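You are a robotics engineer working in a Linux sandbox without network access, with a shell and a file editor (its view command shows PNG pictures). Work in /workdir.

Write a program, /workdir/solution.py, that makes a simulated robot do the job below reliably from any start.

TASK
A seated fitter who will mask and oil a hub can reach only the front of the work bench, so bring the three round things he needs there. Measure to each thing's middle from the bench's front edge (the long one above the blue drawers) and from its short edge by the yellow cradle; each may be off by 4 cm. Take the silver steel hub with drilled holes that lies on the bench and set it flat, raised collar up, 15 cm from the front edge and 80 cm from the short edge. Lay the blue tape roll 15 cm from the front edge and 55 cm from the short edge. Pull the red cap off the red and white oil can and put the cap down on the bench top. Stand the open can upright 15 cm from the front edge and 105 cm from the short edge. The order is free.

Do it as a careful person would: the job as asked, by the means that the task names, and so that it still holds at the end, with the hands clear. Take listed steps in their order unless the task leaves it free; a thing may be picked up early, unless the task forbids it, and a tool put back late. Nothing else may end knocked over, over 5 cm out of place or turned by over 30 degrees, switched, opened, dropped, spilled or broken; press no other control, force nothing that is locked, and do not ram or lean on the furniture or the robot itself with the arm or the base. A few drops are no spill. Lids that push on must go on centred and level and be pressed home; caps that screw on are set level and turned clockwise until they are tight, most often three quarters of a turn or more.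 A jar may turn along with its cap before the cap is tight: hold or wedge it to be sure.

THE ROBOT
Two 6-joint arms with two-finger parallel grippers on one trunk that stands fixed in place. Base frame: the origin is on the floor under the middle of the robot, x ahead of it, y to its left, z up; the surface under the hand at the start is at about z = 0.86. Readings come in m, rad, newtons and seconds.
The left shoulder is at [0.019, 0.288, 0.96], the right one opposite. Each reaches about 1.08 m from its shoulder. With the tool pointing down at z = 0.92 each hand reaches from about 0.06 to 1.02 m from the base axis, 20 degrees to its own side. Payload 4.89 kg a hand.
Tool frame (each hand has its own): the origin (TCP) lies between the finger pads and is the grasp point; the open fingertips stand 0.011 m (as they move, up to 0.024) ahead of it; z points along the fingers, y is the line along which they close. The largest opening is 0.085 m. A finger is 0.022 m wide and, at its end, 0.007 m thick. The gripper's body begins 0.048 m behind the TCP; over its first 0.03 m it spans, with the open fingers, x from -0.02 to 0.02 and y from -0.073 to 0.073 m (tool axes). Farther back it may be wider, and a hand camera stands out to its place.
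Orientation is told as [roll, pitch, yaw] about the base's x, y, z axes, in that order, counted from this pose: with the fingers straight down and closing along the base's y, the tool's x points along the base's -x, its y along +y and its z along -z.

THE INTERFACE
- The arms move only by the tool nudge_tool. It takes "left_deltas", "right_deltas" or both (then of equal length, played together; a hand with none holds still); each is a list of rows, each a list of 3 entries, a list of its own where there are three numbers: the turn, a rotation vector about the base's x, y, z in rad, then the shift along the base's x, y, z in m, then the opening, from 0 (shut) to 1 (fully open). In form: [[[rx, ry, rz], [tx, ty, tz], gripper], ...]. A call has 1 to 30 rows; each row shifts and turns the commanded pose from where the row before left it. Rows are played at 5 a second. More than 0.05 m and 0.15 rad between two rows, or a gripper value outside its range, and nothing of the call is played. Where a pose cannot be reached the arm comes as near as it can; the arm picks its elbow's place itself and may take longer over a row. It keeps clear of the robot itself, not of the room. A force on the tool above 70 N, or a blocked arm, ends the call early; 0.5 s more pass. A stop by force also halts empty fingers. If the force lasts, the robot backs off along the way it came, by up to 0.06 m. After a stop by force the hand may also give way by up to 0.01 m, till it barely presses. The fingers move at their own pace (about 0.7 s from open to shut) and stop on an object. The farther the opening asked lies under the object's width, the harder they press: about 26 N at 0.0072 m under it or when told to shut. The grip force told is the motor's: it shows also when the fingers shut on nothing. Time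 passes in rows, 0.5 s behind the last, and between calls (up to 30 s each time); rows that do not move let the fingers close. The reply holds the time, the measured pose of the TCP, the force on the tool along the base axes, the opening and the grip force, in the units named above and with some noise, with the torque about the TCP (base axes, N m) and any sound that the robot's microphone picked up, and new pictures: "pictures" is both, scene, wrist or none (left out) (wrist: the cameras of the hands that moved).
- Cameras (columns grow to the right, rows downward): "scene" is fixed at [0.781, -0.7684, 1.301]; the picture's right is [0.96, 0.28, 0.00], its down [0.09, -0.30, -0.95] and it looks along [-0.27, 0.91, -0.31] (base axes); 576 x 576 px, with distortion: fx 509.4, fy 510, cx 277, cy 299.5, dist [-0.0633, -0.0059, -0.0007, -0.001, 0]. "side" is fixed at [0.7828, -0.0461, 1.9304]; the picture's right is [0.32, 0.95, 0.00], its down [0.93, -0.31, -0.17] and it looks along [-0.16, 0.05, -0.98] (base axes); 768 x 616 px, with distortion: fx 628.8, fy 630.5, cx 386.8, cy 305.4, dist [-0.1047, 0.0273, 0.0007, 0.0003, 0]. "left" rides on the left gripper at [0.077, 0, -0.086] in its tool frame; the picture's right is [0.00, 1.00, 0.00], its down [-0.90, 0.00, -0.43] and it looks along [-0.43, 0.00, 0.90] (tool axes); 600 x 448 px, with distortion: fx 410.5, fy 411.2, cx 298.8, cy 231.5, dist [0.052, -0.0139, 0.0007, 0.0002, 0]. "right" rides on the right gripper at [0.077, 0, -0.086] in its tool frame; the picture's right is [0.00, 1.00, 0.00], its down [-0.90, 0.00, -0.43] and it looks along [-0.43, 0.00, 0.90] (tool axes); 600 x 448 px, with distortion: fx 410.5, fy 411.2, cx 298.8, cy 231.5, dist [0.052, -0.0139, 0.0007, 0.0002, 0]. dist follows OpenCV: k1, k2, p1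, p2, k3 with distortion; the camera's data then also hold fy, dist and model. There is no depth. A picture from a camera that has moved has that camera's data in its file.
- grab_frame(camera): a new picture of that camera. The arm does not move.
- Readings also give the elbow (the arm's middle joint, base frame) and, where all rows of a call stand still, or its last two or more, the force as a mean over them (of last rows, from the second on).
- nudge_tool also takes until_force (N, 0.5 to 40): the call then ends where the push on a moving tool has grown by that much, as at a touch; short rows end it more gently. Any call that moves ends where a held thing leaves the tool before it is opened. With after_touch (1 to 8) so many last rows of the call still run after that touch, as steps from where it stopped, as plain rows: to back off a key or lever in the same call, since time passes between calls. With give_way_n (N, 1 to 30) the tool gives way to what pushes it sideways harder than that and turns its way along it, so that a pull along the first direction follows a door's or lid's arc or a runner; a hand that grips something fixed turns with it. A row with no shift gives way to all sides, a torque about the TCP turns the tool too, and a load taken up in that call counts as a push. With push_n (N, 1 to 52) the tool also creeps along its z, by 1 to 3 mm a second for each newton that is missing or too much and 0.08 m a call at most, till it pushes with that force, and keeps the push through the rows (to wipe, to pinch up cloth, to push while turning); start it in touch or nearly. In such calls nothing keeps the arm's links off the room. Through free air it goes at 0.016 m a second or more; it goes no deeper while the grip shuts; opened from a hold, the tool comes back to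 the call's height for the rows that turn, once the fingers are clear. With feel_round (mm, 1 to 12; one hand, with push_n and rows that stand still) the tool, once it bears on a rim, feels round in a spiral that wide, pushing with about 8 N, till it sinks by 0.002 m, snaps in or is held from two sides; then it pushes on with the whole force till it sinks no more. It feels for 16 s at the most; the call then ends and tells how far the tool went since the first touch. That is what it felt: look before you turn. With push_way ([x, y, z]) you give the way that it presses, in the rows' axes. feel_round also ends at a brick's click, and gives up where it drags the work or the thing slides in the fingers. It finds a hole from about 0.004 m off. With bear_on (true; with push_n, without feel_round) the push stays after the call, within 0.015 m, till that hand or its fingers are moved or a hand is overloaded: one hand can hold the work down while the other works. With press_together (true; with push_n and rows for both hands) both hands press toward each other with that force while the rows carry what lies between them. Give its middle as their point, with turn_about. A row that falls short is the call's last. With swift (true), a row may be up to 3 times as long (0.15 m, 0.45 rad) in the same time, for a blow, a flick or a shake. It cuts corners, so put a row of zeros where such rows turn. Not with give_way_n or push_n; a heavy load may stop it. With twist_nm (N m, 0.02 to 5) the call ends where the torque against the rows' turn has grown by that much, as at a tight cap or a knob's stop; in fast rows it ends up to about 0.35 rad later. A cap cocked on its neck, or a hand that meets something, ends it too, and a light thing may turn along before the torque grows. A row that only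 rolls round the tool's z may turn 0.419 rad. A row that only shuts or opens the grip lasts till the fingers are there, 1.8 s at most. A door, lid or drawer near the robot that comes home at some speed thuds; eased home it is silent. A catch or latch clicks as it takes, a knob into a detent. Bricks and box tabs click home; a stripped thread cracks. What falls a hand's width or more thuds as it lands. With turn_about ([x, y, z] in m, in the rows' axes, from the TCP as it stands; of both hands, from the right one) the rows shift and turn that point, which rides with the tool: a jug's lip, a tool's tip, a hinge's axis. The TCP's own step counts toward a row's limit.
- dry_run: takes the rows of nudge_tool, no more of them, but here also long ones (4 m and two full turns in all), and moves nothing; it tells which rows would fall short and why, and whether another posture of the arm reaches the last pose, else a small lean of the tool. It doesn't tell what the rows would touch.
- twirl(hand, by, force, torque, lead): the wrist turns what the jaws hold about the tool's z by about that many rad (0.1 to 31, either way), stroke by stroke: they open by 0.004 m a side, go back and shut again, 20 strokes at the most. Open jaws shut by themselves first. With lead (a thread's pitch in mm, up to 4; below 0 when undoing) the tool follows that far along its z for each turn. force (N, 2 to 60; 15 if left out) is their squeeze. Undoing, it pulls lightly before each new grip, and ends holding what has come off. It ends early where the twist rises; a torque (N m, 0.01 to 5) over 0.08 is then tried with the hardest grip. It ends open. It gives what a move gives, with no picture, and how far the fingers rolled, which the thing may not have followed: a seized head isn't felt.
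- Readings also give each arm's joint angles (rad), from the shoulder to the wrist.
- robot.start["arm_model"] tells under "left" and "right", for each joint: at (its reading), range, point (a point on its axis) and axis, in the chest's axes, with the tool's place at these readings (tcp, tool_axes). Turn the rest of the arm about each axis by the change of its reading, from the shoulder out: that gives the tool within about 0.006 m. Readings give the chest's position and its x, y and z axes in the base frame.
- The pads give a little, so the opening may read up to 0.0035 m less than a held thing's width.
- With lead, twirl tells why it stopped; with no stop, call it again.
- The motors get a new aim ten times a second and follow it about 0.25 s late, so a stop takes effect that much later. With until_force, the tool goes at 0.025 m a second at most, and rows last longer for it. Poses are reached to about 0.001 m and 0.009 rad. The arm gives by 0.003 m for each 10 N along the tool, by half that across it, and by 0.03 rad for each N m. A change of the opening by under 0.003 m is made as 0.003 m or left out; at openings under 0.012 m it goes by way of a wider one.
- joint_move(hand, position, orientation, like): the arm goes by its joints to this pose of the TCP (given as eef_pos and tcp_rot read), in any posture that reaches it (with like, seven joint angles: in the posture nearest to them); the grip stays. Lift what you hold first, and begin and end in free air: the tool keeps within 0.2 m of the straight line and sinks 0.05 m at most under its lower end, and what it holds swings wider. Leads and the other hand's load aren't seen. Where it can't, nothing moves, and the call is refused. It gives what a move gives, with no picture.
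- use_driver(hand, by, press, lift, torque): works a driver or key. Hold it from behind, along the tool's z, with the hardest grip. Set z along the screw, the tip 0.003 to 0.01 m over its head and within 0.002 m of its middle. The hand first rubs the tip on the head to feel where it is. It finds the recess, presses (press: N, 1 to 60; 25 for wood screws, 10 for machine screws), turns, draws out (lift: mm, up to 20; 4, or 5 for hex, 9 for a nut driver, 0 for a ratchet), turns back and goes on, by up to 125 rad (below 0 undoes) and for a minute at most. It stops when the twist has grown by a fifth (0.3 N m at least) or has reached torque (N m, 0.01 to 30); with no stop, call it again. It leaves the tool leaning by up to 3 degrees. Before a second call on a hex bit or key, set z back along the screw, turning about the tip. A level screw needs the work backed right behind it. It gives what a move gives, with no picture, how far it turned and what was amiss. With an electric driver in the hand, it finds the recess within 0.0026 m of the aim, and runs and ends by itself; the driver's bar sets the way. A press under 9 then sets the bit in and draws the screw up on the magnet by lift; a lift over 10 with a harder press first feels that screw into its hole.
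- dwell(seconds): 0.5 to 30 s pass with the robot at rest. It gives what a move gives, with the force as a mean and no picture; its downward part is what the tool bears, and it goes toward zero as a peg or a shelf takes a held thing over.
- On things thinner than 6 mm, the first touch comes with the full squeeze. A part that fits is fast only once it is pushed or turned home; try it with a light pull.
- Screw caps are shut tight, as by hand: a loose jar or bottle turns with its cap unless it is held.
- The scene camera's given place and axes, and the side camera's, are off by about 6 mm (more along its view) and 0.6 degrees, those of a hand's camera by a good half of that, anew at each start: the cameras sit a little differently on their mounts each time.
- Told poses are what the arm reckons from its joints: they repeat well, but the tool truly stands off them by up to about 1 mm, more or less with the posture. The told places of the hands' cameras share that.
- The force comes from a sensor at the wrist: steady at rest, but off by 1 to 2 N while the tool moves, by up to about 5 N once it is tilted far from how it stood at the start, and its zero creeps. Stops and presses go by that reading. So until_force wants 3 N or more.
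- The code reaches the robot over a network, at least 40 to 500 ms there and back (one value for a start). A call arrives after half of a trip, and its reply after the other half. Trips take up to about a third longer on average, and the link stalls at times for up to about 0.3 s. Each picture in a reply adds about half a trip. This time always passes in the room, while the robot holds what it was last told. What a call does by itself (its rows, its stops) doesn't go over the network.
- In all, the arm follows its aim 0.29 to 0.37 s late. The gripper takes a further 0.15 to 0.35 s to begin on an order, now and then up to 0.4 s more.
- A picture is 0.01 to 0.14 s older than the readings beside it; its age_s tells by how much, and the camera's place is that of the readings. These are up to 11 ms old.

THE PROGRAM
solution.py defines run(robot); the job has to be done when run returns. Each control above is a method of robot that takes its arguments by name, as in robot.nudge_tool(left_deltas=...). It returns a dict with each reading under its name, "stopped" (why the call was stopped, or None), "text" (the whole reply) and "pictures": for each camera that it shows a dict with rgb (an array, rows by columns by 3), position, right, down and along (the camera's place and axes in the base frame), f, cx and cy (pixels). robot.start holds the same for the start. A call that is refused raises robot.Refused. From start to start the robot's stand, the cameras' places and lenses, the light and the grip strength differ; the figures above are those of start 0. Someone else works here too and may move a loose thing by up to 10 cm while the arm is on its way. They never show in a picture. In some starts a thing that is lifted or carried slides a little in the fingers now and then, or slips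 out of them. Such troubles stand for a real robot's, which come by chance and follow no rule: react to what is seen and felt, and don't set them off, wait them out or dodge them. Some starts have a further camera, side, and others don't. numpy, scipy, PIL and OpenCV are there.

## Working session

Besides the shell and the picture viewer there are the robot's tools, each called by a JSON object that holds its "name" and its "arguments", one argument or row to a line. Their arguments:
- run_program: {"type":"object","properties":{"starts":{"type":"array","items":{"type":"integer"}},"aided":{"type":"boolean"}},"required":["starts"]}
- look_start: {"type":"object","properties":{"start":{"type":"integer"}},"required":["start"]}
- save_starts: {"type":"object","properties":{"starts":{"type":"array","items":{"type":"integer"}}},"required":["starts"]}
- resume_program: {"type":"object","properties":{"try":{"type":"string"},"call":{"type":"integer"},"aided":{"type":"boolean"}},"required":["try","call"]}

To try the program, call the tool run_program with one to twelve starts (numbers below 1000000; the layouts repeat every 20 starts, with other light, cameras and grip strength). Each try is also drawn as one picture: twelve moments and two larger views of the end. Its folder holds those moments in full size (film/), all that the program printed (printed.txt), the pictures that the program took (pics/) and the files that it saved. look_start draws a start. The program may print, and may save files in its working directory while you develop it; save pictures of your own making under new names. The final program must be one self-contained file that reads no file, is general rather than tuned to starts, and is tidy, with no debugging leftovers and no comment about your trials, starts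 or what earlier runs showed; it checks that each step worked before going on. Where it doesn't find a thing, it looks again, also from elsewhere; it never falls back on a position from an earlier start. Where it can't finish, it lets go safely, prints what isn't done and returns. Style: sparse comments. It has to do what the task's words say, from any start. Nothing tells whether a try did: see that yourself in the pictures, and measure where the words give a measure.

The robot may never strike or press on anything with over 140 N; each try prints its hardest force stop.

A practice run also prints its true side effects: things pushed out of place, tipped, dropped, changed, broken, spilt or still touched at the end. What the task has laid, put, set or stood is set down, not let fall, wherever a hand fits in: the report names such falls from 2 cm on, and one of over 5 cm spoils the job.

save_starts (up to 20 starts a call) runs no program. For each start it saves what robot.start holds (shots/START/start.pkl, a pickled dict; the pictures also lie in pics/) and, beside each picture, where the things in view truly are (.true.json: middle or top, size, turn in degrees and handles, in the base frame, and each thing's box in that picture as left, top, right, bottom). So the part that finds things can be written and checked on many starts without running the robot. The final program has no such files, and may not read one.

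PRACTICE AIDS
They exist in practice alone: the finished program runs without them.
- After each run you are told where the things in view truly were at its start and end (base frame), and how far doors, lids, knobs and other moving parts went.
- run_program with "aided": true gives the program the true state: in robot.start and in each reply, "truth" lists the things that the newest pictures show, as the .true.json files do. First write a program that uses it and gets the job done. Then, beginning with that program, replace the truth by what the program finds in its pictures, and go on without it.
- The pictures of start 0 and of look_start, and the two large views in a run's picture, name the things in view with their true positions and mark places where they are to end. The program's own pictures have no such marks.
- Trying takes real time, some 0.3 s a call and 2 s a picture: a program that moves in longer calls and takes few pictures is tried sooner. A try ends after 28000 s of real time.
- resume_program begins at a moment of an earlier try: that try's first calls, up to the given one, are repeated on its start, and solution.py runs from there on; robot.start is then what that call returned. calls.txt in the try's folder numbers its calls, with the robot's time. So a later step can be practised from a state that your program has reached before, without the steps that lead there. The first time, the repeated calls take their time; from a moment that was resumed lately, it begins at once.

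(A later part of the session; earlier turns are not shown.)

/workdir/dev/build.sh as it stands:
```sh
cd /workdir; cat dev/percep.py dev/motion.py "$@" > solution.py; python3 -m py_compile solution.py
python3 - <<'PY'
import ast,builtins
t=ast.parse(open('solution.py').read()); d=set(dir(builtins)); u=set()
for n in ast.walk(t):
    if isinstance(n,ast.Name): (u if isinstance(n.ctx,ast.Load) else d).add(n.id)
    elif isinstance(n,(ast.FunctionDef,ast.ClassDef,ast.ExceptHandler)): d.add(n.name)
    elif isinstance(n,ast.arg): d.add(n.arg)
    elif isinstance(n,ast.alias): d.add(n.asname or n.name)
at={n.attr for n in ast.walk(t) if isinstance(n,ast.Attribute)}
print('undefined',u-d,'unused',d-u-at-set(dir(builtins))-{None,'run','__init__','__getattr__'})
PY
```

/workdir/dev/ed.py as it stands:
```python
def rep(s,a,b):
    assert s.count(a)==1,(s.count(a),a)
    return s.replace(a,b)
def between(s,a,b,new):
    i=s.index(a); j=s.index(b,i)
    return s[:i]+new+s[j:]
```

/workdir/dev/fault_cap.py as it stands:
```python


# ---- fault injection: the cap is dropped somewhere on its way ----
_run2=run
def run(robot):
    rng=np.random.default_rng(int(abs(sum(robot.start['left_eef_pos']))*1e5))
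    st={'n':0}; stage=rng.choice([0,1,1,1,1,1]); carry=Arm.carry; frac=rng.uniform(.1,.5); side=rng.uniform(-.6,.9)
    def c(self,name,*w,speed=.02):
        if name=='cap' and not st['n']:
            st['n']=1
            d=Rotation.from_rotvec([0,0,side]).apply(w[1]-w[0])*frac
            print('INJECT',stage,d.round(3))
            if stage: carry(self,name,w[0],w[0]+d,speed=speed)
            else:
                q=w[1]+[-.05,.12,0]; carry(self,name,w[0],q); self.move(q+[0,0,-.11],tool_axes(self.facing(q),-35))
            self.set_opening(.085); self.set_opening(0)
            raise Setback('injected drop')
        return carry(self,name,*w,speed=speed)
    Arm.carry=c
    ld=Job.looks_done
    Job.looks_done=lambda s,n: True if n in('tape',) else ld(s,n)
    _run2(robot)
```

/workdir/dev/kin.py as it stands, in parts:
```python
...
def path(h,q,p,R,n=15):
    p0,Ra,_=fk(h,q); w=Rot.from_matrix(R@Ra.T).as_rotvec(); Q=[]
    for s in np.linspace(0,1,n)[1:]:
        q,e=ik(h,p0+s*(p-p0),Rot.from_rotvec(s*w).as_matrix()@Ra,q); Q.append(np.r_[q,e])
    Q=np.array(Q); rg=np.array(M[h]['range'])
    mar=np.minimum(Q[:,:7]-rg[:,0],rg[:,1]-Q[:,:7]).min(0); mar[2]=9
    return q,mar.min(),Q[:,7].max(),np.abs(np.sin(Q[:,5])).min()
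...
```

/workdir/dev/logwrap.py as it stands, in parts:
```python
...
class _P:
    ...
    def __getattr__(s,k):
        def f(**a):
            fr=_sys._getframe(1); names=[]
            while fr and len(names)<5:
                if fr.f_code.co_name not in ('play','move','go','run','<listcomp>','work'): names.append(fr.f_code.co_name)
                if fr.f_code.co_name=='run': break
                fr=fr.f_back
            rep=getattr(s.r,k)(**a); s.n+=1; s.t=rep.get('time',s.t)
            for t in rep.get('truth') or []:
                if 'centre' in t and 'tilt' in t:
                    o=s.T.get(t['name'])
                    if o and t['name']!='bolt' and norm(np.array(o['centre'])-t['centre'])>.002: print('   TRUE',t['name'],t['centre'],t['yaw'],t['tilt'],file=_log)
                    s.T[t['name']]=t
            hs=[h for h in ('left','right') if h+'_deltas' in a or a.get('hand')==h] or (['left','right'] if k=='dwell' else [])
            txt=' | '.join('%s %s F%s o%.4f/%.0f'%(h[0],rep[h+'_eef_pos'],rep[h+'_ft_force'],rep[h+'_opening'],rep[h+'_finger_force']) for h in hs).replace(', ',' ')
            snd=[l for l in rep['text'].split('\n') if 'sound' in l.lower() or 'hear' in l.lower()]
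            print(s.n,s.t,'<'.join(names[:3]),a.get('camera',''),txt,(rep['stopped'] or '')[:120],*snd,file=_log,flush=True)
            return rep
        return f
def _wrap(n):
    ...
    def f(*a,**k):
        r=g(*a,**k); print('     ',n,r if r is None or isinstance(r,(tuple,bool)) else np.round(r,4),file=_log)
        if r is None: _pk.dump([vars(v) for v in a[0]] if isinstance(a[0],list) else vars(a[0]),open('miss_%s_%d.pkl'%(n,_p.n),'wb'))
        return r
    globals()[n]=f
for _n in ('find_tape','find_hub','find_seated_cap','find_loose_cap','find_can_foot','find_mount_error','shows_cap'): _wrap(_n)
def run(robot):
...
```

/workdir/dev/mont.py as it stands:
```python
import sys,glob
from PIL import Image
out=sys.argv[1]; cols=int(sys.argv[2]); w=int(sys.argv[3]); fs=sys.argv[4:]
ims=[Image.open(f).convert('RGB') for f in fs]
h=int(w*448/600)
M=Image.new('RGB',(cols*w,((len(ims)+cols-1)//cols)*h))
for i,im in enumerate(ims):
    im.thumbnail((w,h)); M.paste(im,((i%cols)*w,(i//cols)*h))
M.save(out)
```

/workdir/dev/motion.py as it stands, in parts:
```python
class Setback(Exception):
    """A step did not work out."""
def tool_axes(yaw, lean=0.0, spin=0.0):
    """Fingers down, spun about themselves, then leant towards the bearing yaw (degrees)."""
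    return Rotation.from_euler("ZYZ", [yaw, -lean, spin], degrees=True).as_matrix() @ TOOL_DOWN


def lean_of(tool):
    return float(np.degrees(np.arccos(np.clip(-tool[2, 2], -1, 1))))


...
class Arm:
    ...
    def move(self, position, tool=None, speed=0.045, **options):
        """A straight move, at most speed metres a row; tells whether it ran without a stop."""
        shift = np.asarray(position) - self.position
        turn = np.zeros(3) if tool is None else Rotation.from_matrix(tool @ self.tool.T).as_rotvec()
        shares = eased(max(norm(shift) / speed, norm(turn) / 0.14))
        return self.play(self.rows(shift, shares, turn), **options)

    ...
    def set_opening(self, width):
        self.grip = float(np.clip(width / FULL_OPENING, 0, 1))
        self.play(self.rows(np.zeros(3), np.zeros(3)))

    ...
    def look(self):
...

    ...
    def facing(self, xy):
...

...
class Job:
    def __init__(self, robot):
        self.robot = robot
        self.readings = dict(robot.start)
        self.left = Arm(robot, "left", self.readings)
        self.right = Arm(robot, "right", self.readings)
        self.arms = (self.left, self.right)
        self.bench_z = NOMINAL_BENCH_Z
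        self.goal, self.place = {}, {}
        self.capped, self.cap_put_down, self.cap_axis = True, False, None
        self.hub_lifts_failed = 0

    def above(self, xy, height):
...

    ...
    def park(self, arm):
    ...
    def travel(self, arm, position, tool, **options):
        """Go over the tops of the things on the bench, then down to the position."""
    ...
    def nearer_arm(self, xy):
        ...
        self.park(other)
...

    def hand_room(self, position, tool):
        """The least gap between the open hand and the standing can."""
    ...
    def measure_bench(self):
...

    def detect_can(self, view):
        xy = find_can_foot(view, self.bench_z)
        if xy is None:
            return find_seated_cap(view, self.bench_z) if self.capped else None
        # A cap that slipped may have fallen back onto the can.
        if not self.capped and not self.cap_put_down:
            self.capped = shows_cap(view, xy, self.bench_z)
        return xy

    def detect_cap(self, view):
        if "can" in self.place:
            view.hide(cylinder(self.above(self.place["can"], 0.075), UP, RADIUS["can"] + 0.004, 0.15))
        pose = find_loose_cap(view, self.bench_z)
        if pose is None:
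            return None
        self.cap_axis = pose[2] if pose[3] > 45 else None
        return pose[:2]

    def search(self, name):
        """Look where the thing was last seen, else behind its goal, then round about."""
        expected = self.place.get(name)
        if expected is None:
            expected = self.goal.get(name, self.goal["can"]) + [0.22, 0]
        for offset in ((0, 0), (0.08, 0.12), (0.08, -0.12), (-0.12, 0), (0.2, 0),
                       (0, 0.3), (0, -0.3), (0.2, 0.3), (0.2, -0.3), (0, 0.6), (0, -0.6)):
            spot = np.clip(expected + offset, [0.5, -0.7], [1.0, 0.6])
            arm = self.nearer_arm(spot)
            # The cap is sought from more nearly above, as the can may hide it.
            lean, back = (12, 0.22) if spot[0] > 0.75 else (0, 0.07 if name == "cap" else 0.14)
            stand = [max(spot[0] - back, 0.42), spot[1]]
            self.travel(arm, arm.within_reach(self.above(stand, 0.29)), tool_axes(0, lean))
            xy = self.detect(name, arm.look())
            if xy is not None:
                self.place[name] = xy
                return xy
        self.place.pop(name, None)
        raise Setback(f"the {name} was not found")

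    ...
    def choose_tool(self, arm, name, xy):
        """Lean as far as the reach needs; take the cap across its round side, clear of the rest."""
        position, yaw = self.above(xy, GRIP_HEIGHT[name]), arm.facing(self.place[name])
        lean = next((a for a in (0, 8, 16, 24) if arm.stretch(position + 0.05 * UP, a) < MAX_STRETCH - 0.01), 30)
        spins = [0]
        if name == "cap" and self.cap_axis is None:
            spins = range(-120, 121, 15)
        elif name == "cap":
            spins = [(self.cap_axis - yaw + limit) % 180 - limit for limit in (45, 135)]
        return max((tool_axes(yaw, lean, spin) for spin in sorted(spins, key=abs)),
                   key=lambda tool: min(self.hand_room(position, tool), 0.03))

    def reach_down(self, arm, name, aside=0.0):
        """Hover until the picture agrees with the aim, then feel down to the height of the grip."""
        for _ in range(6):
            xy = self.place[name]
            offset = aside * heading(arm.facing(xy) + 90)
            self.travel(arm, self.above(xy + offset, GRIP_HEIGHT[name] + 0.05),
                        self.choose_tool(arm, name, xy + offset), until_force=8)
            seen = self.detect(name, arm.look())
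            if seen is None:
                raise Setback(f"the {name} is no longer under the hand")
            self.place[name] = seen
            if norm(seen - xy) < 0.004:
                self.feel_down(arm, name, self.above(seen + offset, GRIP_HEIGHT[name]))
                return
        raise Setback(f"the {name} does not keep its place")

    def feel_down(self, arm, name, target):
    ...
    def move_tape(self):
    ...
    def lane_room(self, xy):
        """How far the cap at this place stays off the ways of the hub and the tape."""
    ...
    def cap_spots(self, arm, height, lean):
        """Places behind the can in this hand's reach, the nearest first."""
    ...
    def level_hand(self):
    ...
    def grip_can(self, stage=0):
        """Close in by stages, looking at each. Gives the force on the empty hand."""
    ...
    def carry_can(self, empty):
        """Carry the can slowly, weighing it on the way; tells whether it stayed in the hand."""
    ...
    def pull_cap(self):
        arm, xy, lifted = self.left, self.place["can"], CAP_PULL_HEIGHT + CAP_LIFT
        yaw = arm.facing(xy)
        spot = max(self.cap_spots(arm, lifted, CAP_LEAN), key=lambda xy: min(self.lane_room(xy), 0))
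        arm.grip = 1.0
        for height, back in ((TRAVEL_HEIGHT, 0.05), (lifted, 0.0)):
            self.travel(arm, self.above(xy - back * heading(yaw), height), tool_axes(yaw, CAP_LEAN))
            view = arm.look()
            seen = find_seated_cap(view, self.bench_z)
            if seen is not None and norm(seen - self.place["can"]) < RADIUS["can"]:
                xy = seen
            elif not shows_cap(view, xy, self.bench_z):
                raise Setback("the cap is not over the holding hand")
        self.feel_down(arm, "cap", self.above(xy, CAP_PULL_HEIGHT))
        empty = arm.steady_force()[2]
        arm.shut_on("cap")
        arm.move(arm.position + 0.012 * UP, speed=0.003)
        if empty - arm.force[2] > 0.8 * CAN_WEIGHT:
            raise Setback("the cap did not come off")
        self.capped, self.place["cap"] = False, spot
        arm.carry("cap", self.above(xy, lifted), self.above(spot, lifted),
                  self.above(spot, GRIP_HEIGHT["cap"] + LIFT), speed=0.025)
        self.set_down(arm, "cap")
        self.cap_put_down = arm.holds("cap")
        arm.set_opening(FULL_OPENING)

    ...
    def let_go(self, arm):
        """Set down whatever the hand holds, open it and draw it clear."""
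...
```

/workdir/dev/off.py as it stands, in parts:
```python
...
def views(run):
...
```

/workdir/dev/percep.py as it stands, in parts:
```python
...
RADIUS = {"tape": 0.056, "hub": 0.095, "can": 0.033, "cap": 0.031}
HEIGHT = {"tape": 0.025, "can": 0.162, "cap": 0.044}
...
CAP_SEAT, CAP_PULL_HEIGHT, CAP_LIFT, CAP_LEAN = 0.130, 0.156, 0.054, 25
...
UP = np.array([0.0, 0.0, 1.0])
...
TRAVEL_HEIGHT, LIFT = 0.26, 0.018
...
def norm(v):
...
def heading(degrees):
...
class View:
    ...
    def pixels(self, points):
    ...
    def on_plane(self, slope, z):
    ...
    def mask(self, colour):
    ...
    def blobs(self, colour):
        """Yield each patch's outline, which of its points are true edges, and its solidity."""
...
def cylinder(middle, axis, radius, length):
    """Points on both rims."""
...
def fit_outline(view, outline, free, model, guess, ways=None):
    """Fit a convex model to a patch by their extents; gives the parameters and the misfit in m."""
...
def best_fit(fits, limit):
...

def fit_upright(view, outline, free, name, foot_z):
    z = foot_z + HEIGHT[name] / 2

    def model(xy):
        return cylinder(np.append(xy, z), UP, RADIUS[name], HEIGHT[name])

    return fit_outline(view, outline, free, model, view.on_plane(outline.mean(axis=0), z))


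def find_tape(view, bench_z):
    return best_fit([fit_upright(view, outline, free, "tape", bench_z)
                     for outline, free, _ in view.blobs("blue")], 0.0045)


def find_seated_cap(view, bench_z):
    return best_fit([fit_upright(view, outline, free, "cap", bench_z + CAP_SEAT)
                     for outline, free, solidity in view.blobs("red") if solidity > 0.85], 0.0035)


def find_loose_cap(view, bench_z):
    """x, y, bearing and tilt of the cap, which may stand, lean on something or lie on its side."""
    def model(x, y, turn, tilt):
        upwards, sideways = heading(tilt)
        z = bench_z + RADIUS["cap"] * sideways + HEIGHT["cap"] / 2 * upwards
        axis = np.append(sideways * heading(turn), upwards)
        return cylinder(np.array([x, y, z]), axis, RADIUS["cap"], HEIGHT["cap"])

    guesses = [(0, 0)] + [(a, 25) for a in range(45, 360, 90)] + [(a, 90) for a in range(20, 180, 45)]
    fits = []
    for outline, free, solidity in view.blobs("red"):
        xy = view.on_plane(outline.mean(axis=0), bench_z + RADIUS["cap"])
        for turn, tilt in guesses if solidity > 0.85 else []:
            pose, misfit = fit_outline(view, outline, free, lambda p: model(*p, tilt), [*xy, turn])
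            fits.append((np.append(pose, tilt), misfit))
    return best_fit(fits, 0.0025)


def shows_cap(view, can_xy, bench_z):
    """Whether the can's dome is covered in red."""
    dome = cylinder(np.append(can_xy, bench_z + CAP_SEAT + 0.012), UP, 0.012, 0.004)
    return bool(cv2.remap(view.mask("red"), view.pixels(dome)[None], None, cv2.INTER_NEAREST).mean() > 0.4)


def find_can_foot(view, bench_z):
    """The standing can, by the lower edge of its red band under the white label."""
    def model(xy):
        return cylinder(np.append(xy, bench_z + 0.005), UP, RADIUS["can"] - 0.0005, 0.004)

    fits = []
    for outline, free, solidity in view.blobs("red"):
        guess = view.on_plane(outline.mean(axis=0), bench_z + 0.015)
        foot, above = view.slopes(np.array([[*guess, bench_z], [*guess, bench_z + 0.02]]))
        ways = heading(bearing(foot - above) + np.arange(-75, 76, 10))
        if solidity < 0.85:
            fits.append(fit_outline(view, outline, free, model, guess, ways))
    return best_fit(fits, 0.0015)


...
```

{"name": "run_program", "arguments": {
  "starts": [5,9,17,18,21,22],
  "aided": true
}}

```text
start 5: the program ran to its end; ended at 272 s after 125 calls; force stops 0; side effects: none; picture: runs/011_start5/film.png
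truly, at the start (base frame, m): drilled steel hub middle [0.82, 0.01, 0.877], turned -90.0 degrees; work bench top [0.84, -0.3, 0.86], turned -90.0 degrees; masking tape middle [0.88, 0.27, 0.872], turned -90.0 degrees; penetrating oil can middle [0.83, -0.23, 0.941], turned -90.0 degrees; lid middle [0.83, -0.23, 1.013], turned -90.0 degrees
truly, at the end (base frame, m): drilled steel hub middle [0.568, -0.033, 0.877], turned -91.0 degrees; work bench top [0.84, -0.3, 0.86], turned -90.0 degrees; masking tape middle [0.88, 0.27, 0.872], turned -90.0 degrees; penetrating oil can middle [0.565, -0.281, 0.941], turned -90.0 degrees
truly, parts that move: left bench drawer slides from 0 (shut) to 340 (open) mm: 0 at the start, 0 to 0 on the way, 0 at the end; small spray bottle trigger turns from 0 (shut) to 20 (open) degrees: -0 at the start, -0 to -0 on the way, -0 at the end
INJECT 0 [0.025 0.009 0.   ]
Setback: injected drop
All done.

start 9: the program ran to its end; ended at 686 s after 343 calls; force stops 0; side effects: none; picture: runs/011_start9/film.png
truly, at the start (base frame, m): drilled steel hub middle [0.82, 0.06, 0.877], turned -90.0 degrees; work bench top [0.84, -0.25, 0.86], turned -90.0 degrees; masking tape middle [0.88, 0.32, 0.872], turned -90.0 degrees; penetrating oil can middle [0.83, -0.18, 0.941], turned -90.0 degrees; lid middle [0.83, -0.18, 1.013], turned -90.0 degrees; left bench drawer middle [0.591, 0.25, 0.731], slid to 0.0 (shut 0.0, open 0.34)
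truly, at the end (base frame, m): drilled steel hub middle [0.567, 0.015, 0.877], turned -90.0 degrees; work bench top [0.84, -0.25, 0.86], turned -90.0 degrees; masking tape middle [0.88, 0.32, 0.872], turned -90.0 degrees; penetrating oil can middle [0.566, -0.234, 0.941], turned -84.0 degrees; lid middle [0.586, -0.224, 1.013], turned -65.0 degrees
truly, parts that move: left bench drawer slides from 0 (shut) to 340 (open) mm: 0 at the start, 0 to 0 on the way, 0 at the end; small spray bottle trigger turns from 0 (shut) to 20 (open) degrees: -0 at the start, -0 to -0 on the way, -0 at the end; right bench drawer slides from 0 (shut) to 340 (open) mm: 0 at the start, 0 to 0 on the way, 0 at the end
The can slid down in the fingers; gripping it anew.
INJECT 1 [0.022 0.001 0.   ]
Setback: injected drop
Setback: the fingers met something above the cap
Setback: the fingers met something above the cap
Setback: the fingers met something above the cap
Setback: the fingers met something above the cap
Setback: the fingers met something above the cap
Setback: the fingers met something above the cap
Setback: the fingers met something above the cap
Not done: can, cap

start 17: the program ran to its end; ended at 633 s after 318 calls; force stops 0; side effects: none; picture: runs/011_start17/film.png
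truly, at the start (base frame, m): drilled steel hub middle [0.82, 0.01, 0.877], turned -90.0 degrees; work bench top [0.84, -0.3, 0.86], turned -90.0 degrees; masking tape middle [0.88, 0.27, 0.872], turned -90.0 degrees; penetrating oil can middle [0.83, -0.23, 0.941], turned -90.0 degrees; lid middle [0.83, -0.23, 1.013], turned -90.0 degrees
truly, at the end (base frame, m): drilled steel hub middle [0.569, -0.036, 0.877], turned -90.0 degrees; work bench top [0.84, -0.3, 0.86], turned -90.0 degrees; masking tape middle [0.88, 0.27, 0.872], turned -90.0 degrees; penetrating oil can middle [0.569, -0.288, 0.941], turned -91.0 degrees; lid middle [0.588, -0.276, 1.013], turned -85.0 degrees
truly, parts that move: left bench drawer slides from 0 (shut) to 340 (open) mm: 0 at the start, 0 to 0 on the way, 0 at the end; small spray bottle trigger turns from 0 (shut) to 20 (open) degrees: -0 at the start, -0 to -0 on the way, -0 at the end; right bench drawer slides from 0 (shut) to 340 (open) mm: 0 at the start, 0 to 0 on the way, 0 at the end
INJECT 1 [0.018 0.007 0.   ]
Setback: injected drop
Setback: the fingers met something above the cap
Setback: the fingers met something above the cap
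Setback: the fingers met something above the cap
Setback: the fingers met something above the cap
Setback: the fingers met something above the cap
Setback: the fingers met something above the cap
Setback: the fingers met something above the cap
Not done: can, cap

start 18: the program ran to its end; ended at 309 s after 166 calls; force stops 0; side effects: none; picture: runs/011_start18/film.png
truly, at the start (base frame, m): drilled steel hub middle [0.82, 0.01, 0.877], turned -90.0 degrees; work bench top [0.84, -0.3, 0.86], turned -90.0 degrees; masking tape middle [0.88, 0.27, 0.872], turned -90.0 degrees; penetrating oil can middle [0.83, -0.23, 0.941], turned -90.0 degrees; lid middle [0.83, -0.23, 1.013], turned -90.0 degrees
truly, at the end (base frame, m): drilled steel hub middle [0.571, -0.036, 0.877], turned -90.0 degrees; work bench top [0.84, -0.3, 0.86], turned -90.0 degrees; masking tape middle [0.88, 0.27, 0.872], turned -90.0 degrees; penetrating oil can middle [0.569, -0.286, 0.941], turned -90.0 degrees; lid middle [0.715, -0.204, 0.883], turned 1.0 degrees
truly, parts that move: left bench drawer slides from 0 (shut) to 340 (open) mm: 0 at the start, 0 to 0 on the way, 0 at the end; right bench drawer slides from 0 (shut) to 340 (open) mm: 0 at the start, 0 to 0 on the way, 0 at the end; small spray bottle trigger turns from 0 (shut) to 20 (open) degrees: -0 at the start, -0 to -0 on the way, -0 at the end
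INJECT 1 [0.034 0.061 0.   ]
Setback: injected drop
Setback: the cap does not keep its place
Setback: the cap does not keep its place
All done.

start 21: the program ran to its end; ended at 592 s after 317 calls; force stops 0; side effects: lubricant/cap on the floor; picture: runs/011_start21/film.png
truly, at the start (base frame, m): drilled steel hub middle [0.82, -0.04, 0.877], turned -90.0 degrees; work bench top [0.84, -0.35, 0.86], turned -90.0 degrees; masking tape middle [0.88, 0.22, 0.872], turned -90.0 degrees; penetrating oil can middle [0.83, -0.28, 0.941], turned -90.0 degrees; lid middle [0.83, -0.28, 1.013], turned -90.0 degrees
truly, at the end (base frame, m): drilled steel hub middle [0.569, -0.084, 0.877], turned -90.0 degrees; work bench top [0.84, -0.35, 0.86], turned -90.0 degrees; masking tape middle [0.88, 0.22, 0.872], turned -90.0 degrees; penetrating oil can middle [0.57, -0.333, 0.941], turned -90.0 degrees
truly, parts that move: left bench drawer slides from 0 (shut) to 340 (open) mm: 0 at the start, 0 to 0 on the way, 0 at the end; right bench drawer slides from 0 (shut) to 340 (open) mm: 0 at the start, 0 to 0 on the way, 0 at the end; small spray bottle trigger turns from 0 (shut) to 20 (open) degrees: -0 at the start, -0 to -0 on the way, -0 at the end; feeder index button slides from 0 (shut) to 4 (open) mm: -0 at the start, -0 to -0 on the way, -0 at the end; mark button slides from 0 (shut) to 4 (open) mm: -0 at the start, -0 to -0 on the way, -0 at the end; fixture clamp switch turns from 0 (shut) to 90 (open) degrees: 0 at the start, 0 to 0 on the way, 0 at the end; reset button slides from 0 (shut) to 4 (open) mm: -0 at the start, -0 to -0 on the way, -0 at the end; main switch turns from 0 (shut) to 90 (open) degrees: 90 at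 the start, 90 to 90 on the way, 90 at the end
INJECT 1 [0.046 0.053 0.   ]
Setback: injected drop
Setback: the cap was not found
Setback: the cap was not found
Setback: the cap was not found
Setback: the cap was not found
Setback: the cap was not found
Setback: the cap was not found
Setback: the cap was not found
Setback: the cap was not found
Not done: cap

start 22: the program ran to its end; ended at 290 s after 126 calls; force stops 0; side effects: none; picture: runs/011_start22/film.png
truly, at the start (base frame, m): drilled steel hub middle [0.82, 0.01, 0.877], turned -90.0 degrees; work bench top [0.84, -0.3, 0.86], turned -90.0 degrees; masking tape middle [0.88, 0.27, 0.872], turned -90.0 degrees; penetrating oil can middle [0.83, -0.23, 0.941], turned -90.0 degrees; lid middle [0.83, -0.23, 1.013], turned -90.0 degrees
truly, at the end (base frame, m): drilled steel hub middle [0.57, -0.034, 0.877], turned -90.0 degrees; work bench top [0.84, -0.3, 0.86], turned -90.0 degrees; masking tape middle [0.88, 0.27, 0.872], turned -90.0 degrees; penetrating oil can middle [0.57, -0.285, 0.941], turned -90.0 degrees; lid middle [0.711, -0.247, 0.892], turned 30.0 degrees
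truly, parts that move: left bench drawer slides from 0 (shut) to 340 (open) mm: 0 at the start, 0 to 0 on the way, 0 at the end; small spray bottle trigger turns from 0 (shut) to 20 (open) degrees: -0 at the start, -0 to -0 on the way, -0 at the end
INJECT 1 [0.029 0.014 0.   ]
Setback: injected drop
All done.
```

```bash
cd /workdir && grep -n "pull_cap" -A1 runs/011_start17/log.txt | grep -E "feel|seated|shows|travel" | sed -n 8,17p | cut -c1-150; for s in 18 21 22 5; do echo "== $s"; awk '/heard: pop/{p=1} p&&/TRUE (lid|pen)|loose_cap/{print substr(last,1,30) $0} /^[0-9]/{last=$0}' runs/011_start$s/log.txt | grep -v None| head -18 | cut -c1-120; done; python3 dev/mont.py /tmp/m.png 3 500 $(ls runs/011_start17/pics/*_left.png | sed -n '6,7p')  $(ls runs/011_start9/pics/*_left.png | sed -n '7p')
```

```text
113-      find_seated_cap None
115:81 166.7 travel<pull_cap<move_can  l [0.5694 -0.2862 1.1213] F[0.1 -0.2 -0.7] o0.0852/0 
116:82 167.8 travel<pull_cap<move_can  l [0.5703 -0.2873 1.07] F[0.1 -0.1 -0.4] o0.0852/0 
118-      find_seated_cap None
120:84 170.9 feel<feel_down<pull_cap  l [0.5708 -0.2872 1.0406] F[0.7 -0.5 -0.1] o0.0852/1 stopped in row 12 (left hand): the force on the tool change
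121:85 172.2 feel<feel_down<pull_cap  l [0.5704 -0.2862 1.0403] F[1.1 -0.2 1.0] o0.0852/1 stopped in row 4 (left hand): the force on the tool changed 
150:110 225.6 travel<pull_cap<move_can  l [0.5405 -0.2469 1.1211] F[0.4 0.0 -0.9] o0.0852/0 
152-      find_seated_cap None
154:112 226.8 travel<pull_cap<move_can  l [0.5698 -0.287 1.1208] F[0.1 -0.5 -0.8] o0.0852/0 
155:113 227.9 travel<pull_cap<move_can  l [0.57 -0.2872 1.071] F[0.8 -0.7 -0.7] o0.0852/0 
== 18
50 103.0 pull_cap<move_can  l    TRUE lid [0.603, -0.225, 1.067] -90.0 0
51 105.3 carry<c<pull_cap  l [   TRUE lid [0.681, -0.142, 0.883] 1.0 180
68 138.5 look<search<looks_don      find_loose_cap [ 0.6819 -0.1401  0.      0.    ]
71 148.2 look<reach_down<move_      find_loose_cap [ 6.758000e-01 -1.410000e-01  2.296621e+02  2.500000e+01]
73 149.4 look<reach_down<move_      find_loose_cap [ 0.6817 -0.142   0.      0.    ]
75 150.5 look<reach_down<move_      find_loose_cap [ 6.758000e-01 -1.414000e-01  2.305203e+02  2.500000e+01]
77 151.6 look<reach_down<move_      find_loose_cap [ 0.6816 -0.142   0.      0.    ]
79 152.8 look<reach_down<move_      find_loose_cap [ 6.754000e-01 -1.414000e-01  2.311706e+02  2.500000e+01]
81 153.9 look<reach_down<move_      find_loose_cap [ 0.6815 -0.1421  0.      0.    ]
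86 163.3 look<search<looks_don      find_loose_cap [ 0.6821 -0.1411  0.      0.    ]
89 172.9 look<reach_down<move_      find_loose_cap [ 6.758000e-01 -1.412000e-01  2.307402e+02  2.500000e+01]
91 174.0 look<reach_down<move_      find_loose_cap [ 0.6814 -0.142   0.      0.    ]
93 175.1 look<reach_down<move_      find_loose_cap [ 6.754000e-01 -1.414000e-01  2.306851e+02  2.500000e+01]
95 176.2 look<reach_down<move_      find_loose_cap [ 0.6815 -0.142   0.      0.    ]
97 177.4 look<reach_down<move_      find_loose_cap [ 6.756000e-01 -1.416000e-01  2.306851e+02  2.500000e+01]
99 178.5 look<reach_down<move_      find_loose_cap [ 0.6816 -0.1422  0.      0.    ]
104 188.1 look<search<looks_do      find_loose_cap [ 0.6817 -0.1415  0.      0.    ]
107 197.7 look<reach_down<move      find_loose_cap [ 6.753000e-01 -1.413000e-01  2.306028e+02  2.500000e+01]
== 21
50 105.6 pull_cap<move_can  l    TRUE lid [0.616, -0.279, 1.067] -90.0 0
51 107.9 carry<c<pull_cap  l [   TRUE lid [0.59, -0.175, 0.893] -175.0 90
52 109.6 set_opening<c<pull_ca   TRUE lid [0.445, -0.189, 0.893] 5.0 90
53 111.7 set_opening<c<pull_ca   TRUE lid [0.406, -0.191, 0.889] -176.0 88
== 22
50 114.5 pull_cap<move_can  l    TRUE lid [0.597, -0.271, 1.066] -90.0 0
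51 116.6 carry<c<pull_cap  l [   TRUE lid [0.641, -0.178, 0.893] 30.0 90
68 153.3 look<search<looks_don      find_loose_cap [  0.6382  -0.1773 119.3846  90.    ]
71 165.1 look<reach_down<move_      find_loose_cap [  0.6396  -0.1767 120.3776  90.    ]
73 172.9 set_opening<shut_on<t   TRUE lid [0.641, -0.178, 0.909] 30.0 90
74 174.7 carry<c<take_to  r [0   TRUE lid [0.707, -0.25, 0.909] 30.0 90
75 177.2 carry<c<take_to  r [0   TRUE lid [0.707, -0.25, 0.893] 30.0 90
77 181.7 feel<set_down<take_to   TRUE lid [0.709, -0.248, 0.893] 29.0 90
78 183.6 set_opening<take_to<m   TRUE lid [0.711, -0.247, 0.892] 30.0 90
82 190.7 look<search<looks_don      find_loose_cap [  0.7093  -0.2476 119.5759  90.    ]
123 281.2 look<search<looks_do      find_loose_cap [  0.709   -0.2479 119.3819  90.    ]
== 5
50 108.3 pull_cap<move_can  l    TRUE lid [0.659, -0.141, 1.066] -90.0 0
51 112.8 carry<c<pull_cap  l [   TRUE lid [0.655, -0.138, 0.995] -90.0 38
52 115.2 c<pull_cap<move_can     TRUE lid [0.626, -0.102, 0.883] -71.0 0
69 148.7 look<search<looks_don      find_loose_cap [ 0.6242 -0.1036  0.      0.    ]
72 159.0 look<reach_down<move_      find_loose_cap [ 0.6238 -0.1035  0.      0.    ]
74 165.8 set_opening<shut_on<t   TRUE lid [0.626, -0.102, 0.899] -71.0 0
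75 167.3 carry<c<take_to  r [0   TRUE lid [0.758, -0.248, 0.9] -71.0 0
76 171.3 carry<c<take_to  r [0   TRUE lid [0.758, -0.248, 0.883] -71.0 0
83 183.2 look<search<looks_don      find_loose_cap [ 0.7537 -0.2482  0.      0.    ]
122 264.5 look<search<looks_do      find_loose_cap [ 0.7539 -0.2485  0.      0.    ]
```

View /tmp/m.png

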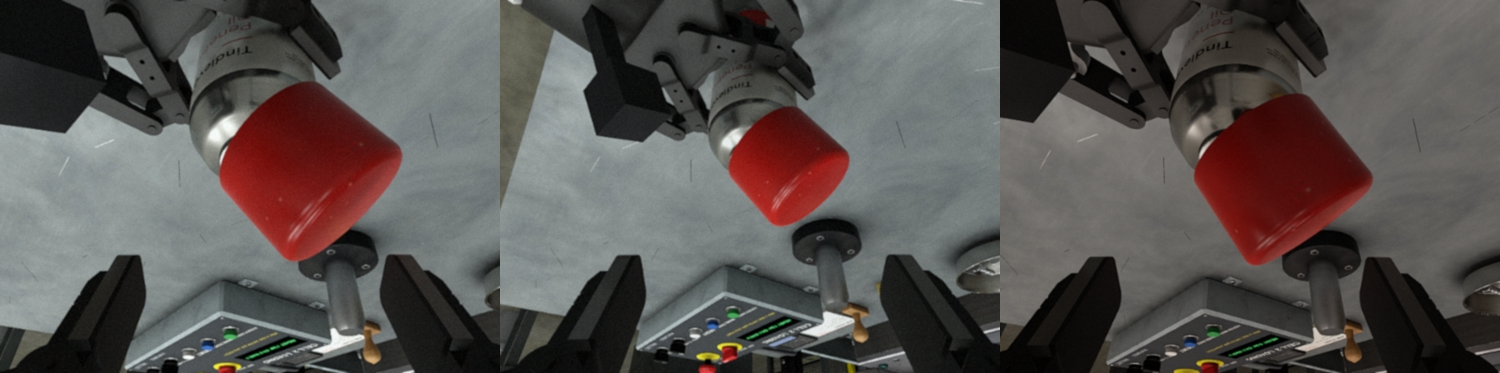

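```bash
cd /workdir && python3 - <<'E'
exec(open('dev/ed.py').read())
p=open('dev/percep.py').read()
p=between(p,'def fit_upright','def shows_cap','''def find_tape(view, bench_z):
    z = bench_z + HEIGHT["tape"] / 2

    def model(xy):
        return cylinder(np.append(xy, z), UP, RADIUS["tape"], HEIGHT["tape"])

    return best_fit([fit_outline(view, outline, free, model, view.on_plane(outline.mean(axis=0), z))
                     for outline, free, _ in view.blobs("blue")], 0.0045)


def find_cap(view, bench_z, heights, limit):
    """The cap's place and axis; heights holds that of its middle for each tilt that is tried."""
    def axis(turn, tilt):
        upwards, sideways = heading(tilt)
        return np.append(sideways * heading(turn), upwards)

    def model(x, y, turn, tilt):
        return cylinder(np.array([x, y, bench_z + heights[tilt]]), axis(turn, tilt), RADIUS["cap"], HEIGHT["cap"])

    guesses = [(turn, tilt) for tilt in heights for turn in range(20, 360, 60 if tilt else 360)]
    fits = []
    for outline, free, solidity in view.blobs("red"):
        xy = view.on_plane(outline.mean(axis=0), bench_z + heights[0])
        for turn, tilt in guesses if solidity > 0.85 else []:
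            pose, misfit = fit_outline(view, outline, free, lambda p: model(*p, tilt), [*xy, turn])
            doubt = 0.0007 if tilt % 90 else 0
            fits.append(((pose[:2], axis(pose[2], tilt)), misfit + doubt))
    return best_fit(fits, limit) or (None, UP)


def find_seated_cap(view, bench_z):
    return find_cap(view, bench_z, dict.fromkeys((0, 20, 40), CAP_SEAT + HEIGHT["cap"] / 2), 0.0035)


def find_loose_cap(view, bench_z):
    return find_cap(view, bench_z, {0: HEIGHT["cap"] / 2, 25: 0.033, 90: 0.032}, 0.0027)


''')
p=rep(p,'''    dome = cylinder(np.append(can_xy, bench_z + CAP_SEAT + 0.012), UP, 0.012, 0.004)
    return bool(cv2.remap(view.mask("red"), view.pixels(dome)[None], None, cv2.INTER_NEAREST).mean() > 0.4)
''','''    nozzle = cylinder(np.append(can_xy, bench_z + HEIGHT["can"] - 0.01), UP, 0.006, 0.008)
    return bool(cv2.remap(view.mask("red"), view.pixels(nozzle)[None], None, cv2.INTER_NEAREST).mean() > 0.6)
''')
p=rep(p,"can's dome is covered","can's nozzle is covered")
open('dev/percep.py','w').write(p)
m=open('dev/motion.py').read()
m=rep(m,'def lean_of(tool):','''def tools_across(axis, yaw, lean, spins):
    """The tool's turns, least spun first, at which the fingers close square to the axis."""
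    tools = [tool_axes(yaw, lean, spin) for spin in sorted(spins, key=abs)]
    return [tool for tool in tools if abs(tool[:, 1] @ axis) < 0.15]


def lean_of(tool):''')
m=rep(m,'True, False, None','True, False, UP')
m=rep(m,'return find_seated_cap(view, self.bench_z) if self.capped','return find_seated_cap(view, self.bench_z)[0] if self.capped')
m=between(m,'        pose = find_loose_cap(','    def search(','''        xy, self.cap_axis = find_loose_cap(view, self.bench_z)
        return xy

''')
m=between(m,'        spins = [0]\n','    def reach_down','''        if name != "cap":
            return tool_axes(yaw, lean)
        return max(tools_across(self.cap_axis, yaw, lean, range(-135, 136, 15)),
                   key=lambda tool: min(self.hand_room(position, tool), 0.03))

''')
m=rep(m,'clear of the rest."""','clear of the can."""')
m=rep(m,'if norm(seen - xy) < 0.004:','if norm(seen - xy) < 0.006:')
m=between(m,'        yaw = arm.facing(xy)\n        spot =','        self.feel_down(arm, "cap"','''        yaw, axis = arm.facing(xy), UP
        spot = max(self.cap_spots(arm, lifted, CAP_LEAN), key=lambda xy: min(self.lane_room(xy), 0))
        arm.grip = 1.0
        for height, back in ((TRAVEL_HEIGHT, 0.05), (lifted, 0.0)):
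            tool = tools_across(axis, yaw, CAP_LEAN, range(-135, 46, 15))[0]
            self.travel(arm, self.above(xy - back * heading(yaw), height), tool)
            view = arm.look()
            seen, axis = find_seated_cap(view, self.bench_z)
            if seen is not None and norm(seen - self.place["can"]) < RADIUS["can"]:
                xy = seen
            elif not shows_cap(view, self.place["can"], self.bench_z):
                raise Setback("the cap is not over the holding hand")
''')
open('dev/motion.py','w').write(m)
w=open('dev/logwrap.py').read()
w=between(w,"        r=g(*a,**k); print(","        return r\n    globals","""        r=g(*a,**k); q=np.concatenate(r) if isinstance(r,tuple) and r[0] is not None else None if isinstance(r,tuple) else r
        print('     ',n,q if q is None or isinstance(q,bool) else np.round(q,4).tolist(),file=_log)
        if q is None: _pk.dump([vars(v) for v in a[0]] if isinstance(a[0],list) else vars(a[0]),open('miss_%s_%d.pkl'%(n,_p.n),'wb'))
""")
open('dev/logwrap.py','w').write(w)
E
sh dev/build.sh dev/logwrap.py dev/fault_cap.py
cat > /tmp/a.py <<'E'
import sys,time; sys.path.insert(0,'dev')
from off import *
for run in ('runs/011_start17','runs/011_start9','runs/007_start0','runs/011_start18'):
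    n=0
    for f,v in views(run):
        if int(f.split('/')[-1][:3])<(80 if '011' in f else 130): continue
        n+=1
        if n>7: break
        c=find_can_foot(v,.86); s=find_seated_cap(v,.86)
        if c is not None or s[0] is not None: print(f[5:],None if c is None else (c.round(3),shows_cap(v,c,.86)),None if s[0] is None else np.concatenate(s).round(3))
E
python3 /tmp/a.py
```

```text
undefined set() unused {'_'}
011_start17/pics/086_right.png (array([ 0.567, -0.286]), True) [ 0.586 -0.276  0.574  0.29   0.766]
011_start17/pics/092_right.png (array([ 0.571, -0.287]), True) None
011_start17/pics/094_right.png (array([ 0.571, -0.287]), True) None
011_start17/pics/096_right.png (array([ 0.571, -0.287]), False) None
011_start17/pics/103_left.png None [ 0.587 -0.277  0.561  0.313  0.766]
011_start17/pics/106_left.png None [ 0.588 -0.277  0.568  0.302  0.766]
011_start17/pics/122_right.png (array([ 0.567, -0.286]), True) [ 0.585 -0.276  0.576  0.286  0.766]
011_start9/pics/081_left.png None [ 0.566 -0.232  0.     0.     1.   ]
011_start9/pics/084_left.png None [ 0.566 -0.232  0.     0.     1.   ]
011_start9/pics/109_right.png (array([ 0.566, -0.236]), True) [ 0.588 -0.231  0.631  0.124  0.766]
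011_start9/pics/115_right.png (array([ 0.569, -0.234]), False) None
011_start9/pics/117_right.png (array([ 0.569, -0.234]), True) None
011_start9/pics/119_right.png (array([ 0.569, -0.234]), False) None
011_start9/pics/125_left.png None [ 0.589 -0.228  0.632  0.118  0.766]
007_start0/pics/142_right.png (array([ 0.563, -0.235]), False) None
007_start0/pics/144_right.png (array([ 0.564, -0.235]), False) None
011_start18/pics/086_right.png (array([ 0.569, -0.285]), False) None
```

```bash
cd /workdir && python3 - <<'E'
exec(open('dev/ed.py').read())
p=open('dev/percep.py').read()
p=between(p,'def shows_cap','def find_can_foot','')
open('dev/percep.py','w').write(p)
m=open('dev/motion.py').read()
m=between(m,'    def detect_can(self','    def detect_cap(self','''    def detect_can(self, view):
        foot, top = find_can_foot(view, self.bench_z), find_seated_cap(view, self.bench_z)[0]
        if foot is None:
            return top if self.capped else None
        # A cap that slipped may have fallen back onto the can.
        if top is not None and norm(top - foot) < RADIUS["can"]:
            self.capped = True
        return foot

''')
m=between(m,'''            view = arm.look()
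            seen, axis''','        self.feel_down(arm, "cap"','''            seen, axis = find_seated_cap(arm.look(), self.bench_z)
            if seen is not None:
                xy, sighted = seen, True
        if not sighted or norm(xy - self.place["can"]) > RADIUS["can"]:
            raise Setback("the cap is not over the holding hand")
''')
m=rep(m,'''            if seen is not None:
                xy, sighted = seen, True
        if not sighted or norm(xy - self.place["can"]) > RADIUS["can"]:''','''            if seen is not None and norm(seen - self.place["can"]) < RADIUS["can"]:
                xy, sighted = seen, True
        if not sighted:''')
m=rep(m,'yaw, axis = arm.facing(xy), UP','yaw, axis, sighted = arm.facing(xy), UP, False')
open('dev/motion.py','w').write(m)
E
sed -i "s/,'shows_cap'//" dev/logwrap.py
cat > dev/fault_move.py <<'E'


# ---- fault injection: the robot first displaces the things by 10 cm, then does the job ----
_run3=_run
def _run(robot):
    rng=np.random.default_rng(int(abs(sum(robot.start['left_eef_pos']))*1e5))
    j=Job(robot); j.measure_bench()
    for n in('can','hub','tape'): j.search(n)
    while True:
        new={n:j.place[n]+.1*heading(rng.uniform(-110,110)) for n in j.place}
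        if all(norm(new['hub']-q[n])>RADIUS[n]+.11 and norm(j.place['hub']-q[n])>RADIUS[n]+.11 for n in('tape','can') for q in (new,)): break
    print('INJECT',{n:(new[n]-j.place[n]).round(2).tolist() for n in new})
    j.goal.update(new); j.move_tape(); j.level_hand(); e=j.grip_can(); j.carry_can(e); j.let_go(j.right)
    a=j.nearer_arm(j.place['hub']); a.grip=0.; 
    ct=j.choose_tool; j.choose_tool=lambda arm,n,xy: ct(arm,n,new['hub']) if norm(new['hub']-arm.base[:2])>norm(xy-arm.base[:2]) else ct(arm,n,xy)
    j.reach_down(a,'hub'); a.move(j.above(new['hub'],.036),speed=.005,until_force=40); a.move(a.position-np.append(new['hub']-j.place['hub'],0)*.06); j.park(a)
    for a in j.arms: a.set_opening(.085)
    print('displaced at call',robot.n); print('=========',file=_log)
    init=Job.__init__
    def i2(s,r): init(s,r); s.readings.update({k:v for k,v in j.readings.items()})
    Job.__init__=i2
    _run3(robot)
E
sh dev/build.sh dev/logwrap.py dev/fault_cap.py
```

```text
undefined set() unused {'_'}
```

{"name": "run_program", "arguments": {
  "starts": [9,17],
  "aided": true
}}

```text
start 9: the program ran to its end; ended at 346 s after 164 calls; force stops 0; side effects: none; picture: runs/012_start9/film.png
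truly, at the start (base frame, m): drilled steel hub middle [0.82, 0.06, 0.877], turned -90.0 degrees; work bench top [0.84, -0.25, 0.86], turned -90.0 degrees; masking tape middle [0.88, 0.32, 0.872], turned -90.0 degrees; penetrating oil can middle [0.83, -0.18, 0.941], turned -90.0 degrees; lid middle [0.83, -0.18, 1.013], turned -90.0 degrees; left bench drawer middle [0.591, 0.25, 0.731], slid to 0.0 (shut 0.0, open 0.34)
truly, at the end (base frame, m): drilled steel hub middle [0.567, 0.014, 0.877], turned -90.0 degrees; work bench top [0.84, -0.25, 0.86], turned -90.0 degrees; masking tape middle [0.88, 0.32, 0.872], turned -90.0 degrees; penetrating oil can middle [0.567, -0.234, 0.941], turned -89.0 degrees; lid middle [0.681, -0.247, 0.883], turned -63.0 degrees
truly, parts that move: left bench drawer slides from 0 (shut) to 340 (open) mm: 0 at the start, 0 to 0 on the way, 0 at the end; small spray bottle trigger turns from 0 (shut) to 20 (open) degrees: -0 at the start, -0 to -0 on the way, -0 at the end; right bench drawer slides from 0 (shut) to 340 (open) mm: 0 at the start, 0 to 0 on the way, 0 at the end; feeder index button slides from 0 (shut) to 4 (open) mm: -0 at the start, -0 to -0 on the way, -0 at the end
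The can slid down in the fingers; gripping it anew.
INJECT 1 [0.022 0.001 0.   ]
Setback: injected drop
All done.

start 17: the program ran to its end; ended at 312 s after 149 calls; force stops 0; side effects: none; picture: runs/012_start17/film.png
truly, at the start (base frame, m): drilled steel hub middle [0.82, 0.01, 0.877], turned -90.0 degrees; work bench top [0.84, -0.3, 0.86], turned -90.0 degrees; masking tape middle [0.88, 0.27, 0.872], turned -90.0 degrees; penetrating oil can middle [0.83, -0.23, 0.941], turned -90.0 degrees; lid middle [0.83, -0.23, 1.013], turned -90.0 degrees
truly, at the end (base frame, m): drilled steel hub middle [0.569, -0.036, 0.877], turned -90.0 degrees; work bench top [0.84, -0.3, 0.86], turned -90.0 degrees; masking tape middle [0.88, 0.27, 0.872], turned -90.0 degrees; penetrating oil can middle [0.568, -0.286, 0.941], turned -90.0 degrees; lid middle [0.678, -0.286, 0.883], turned -65.0 degrees
truly, parts that move: left bench drawer slides from 0 (shut) to 340 (open) mm: 0 at the start, 0 to 0 on the way, 0 at the end; small spray bottle trigger turns from 0 (shut) to 20 (open) degrees: -0 at the start, -0 to -0 on the way, -0 at the end; right bench drawer slides from 0 (shut) to 340 (open) mm: 0 at the start, 0 to 0 on the way, 0 at the end
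INJECT 1 [0.018 0.007 0.   ]
Setback: injected drop
All done.
```

```bash
cd /workdir && sh dev/build.sh dev/logwrap.py dev/fault_move.py
```

```text
undefined set() unused {'_'}
```

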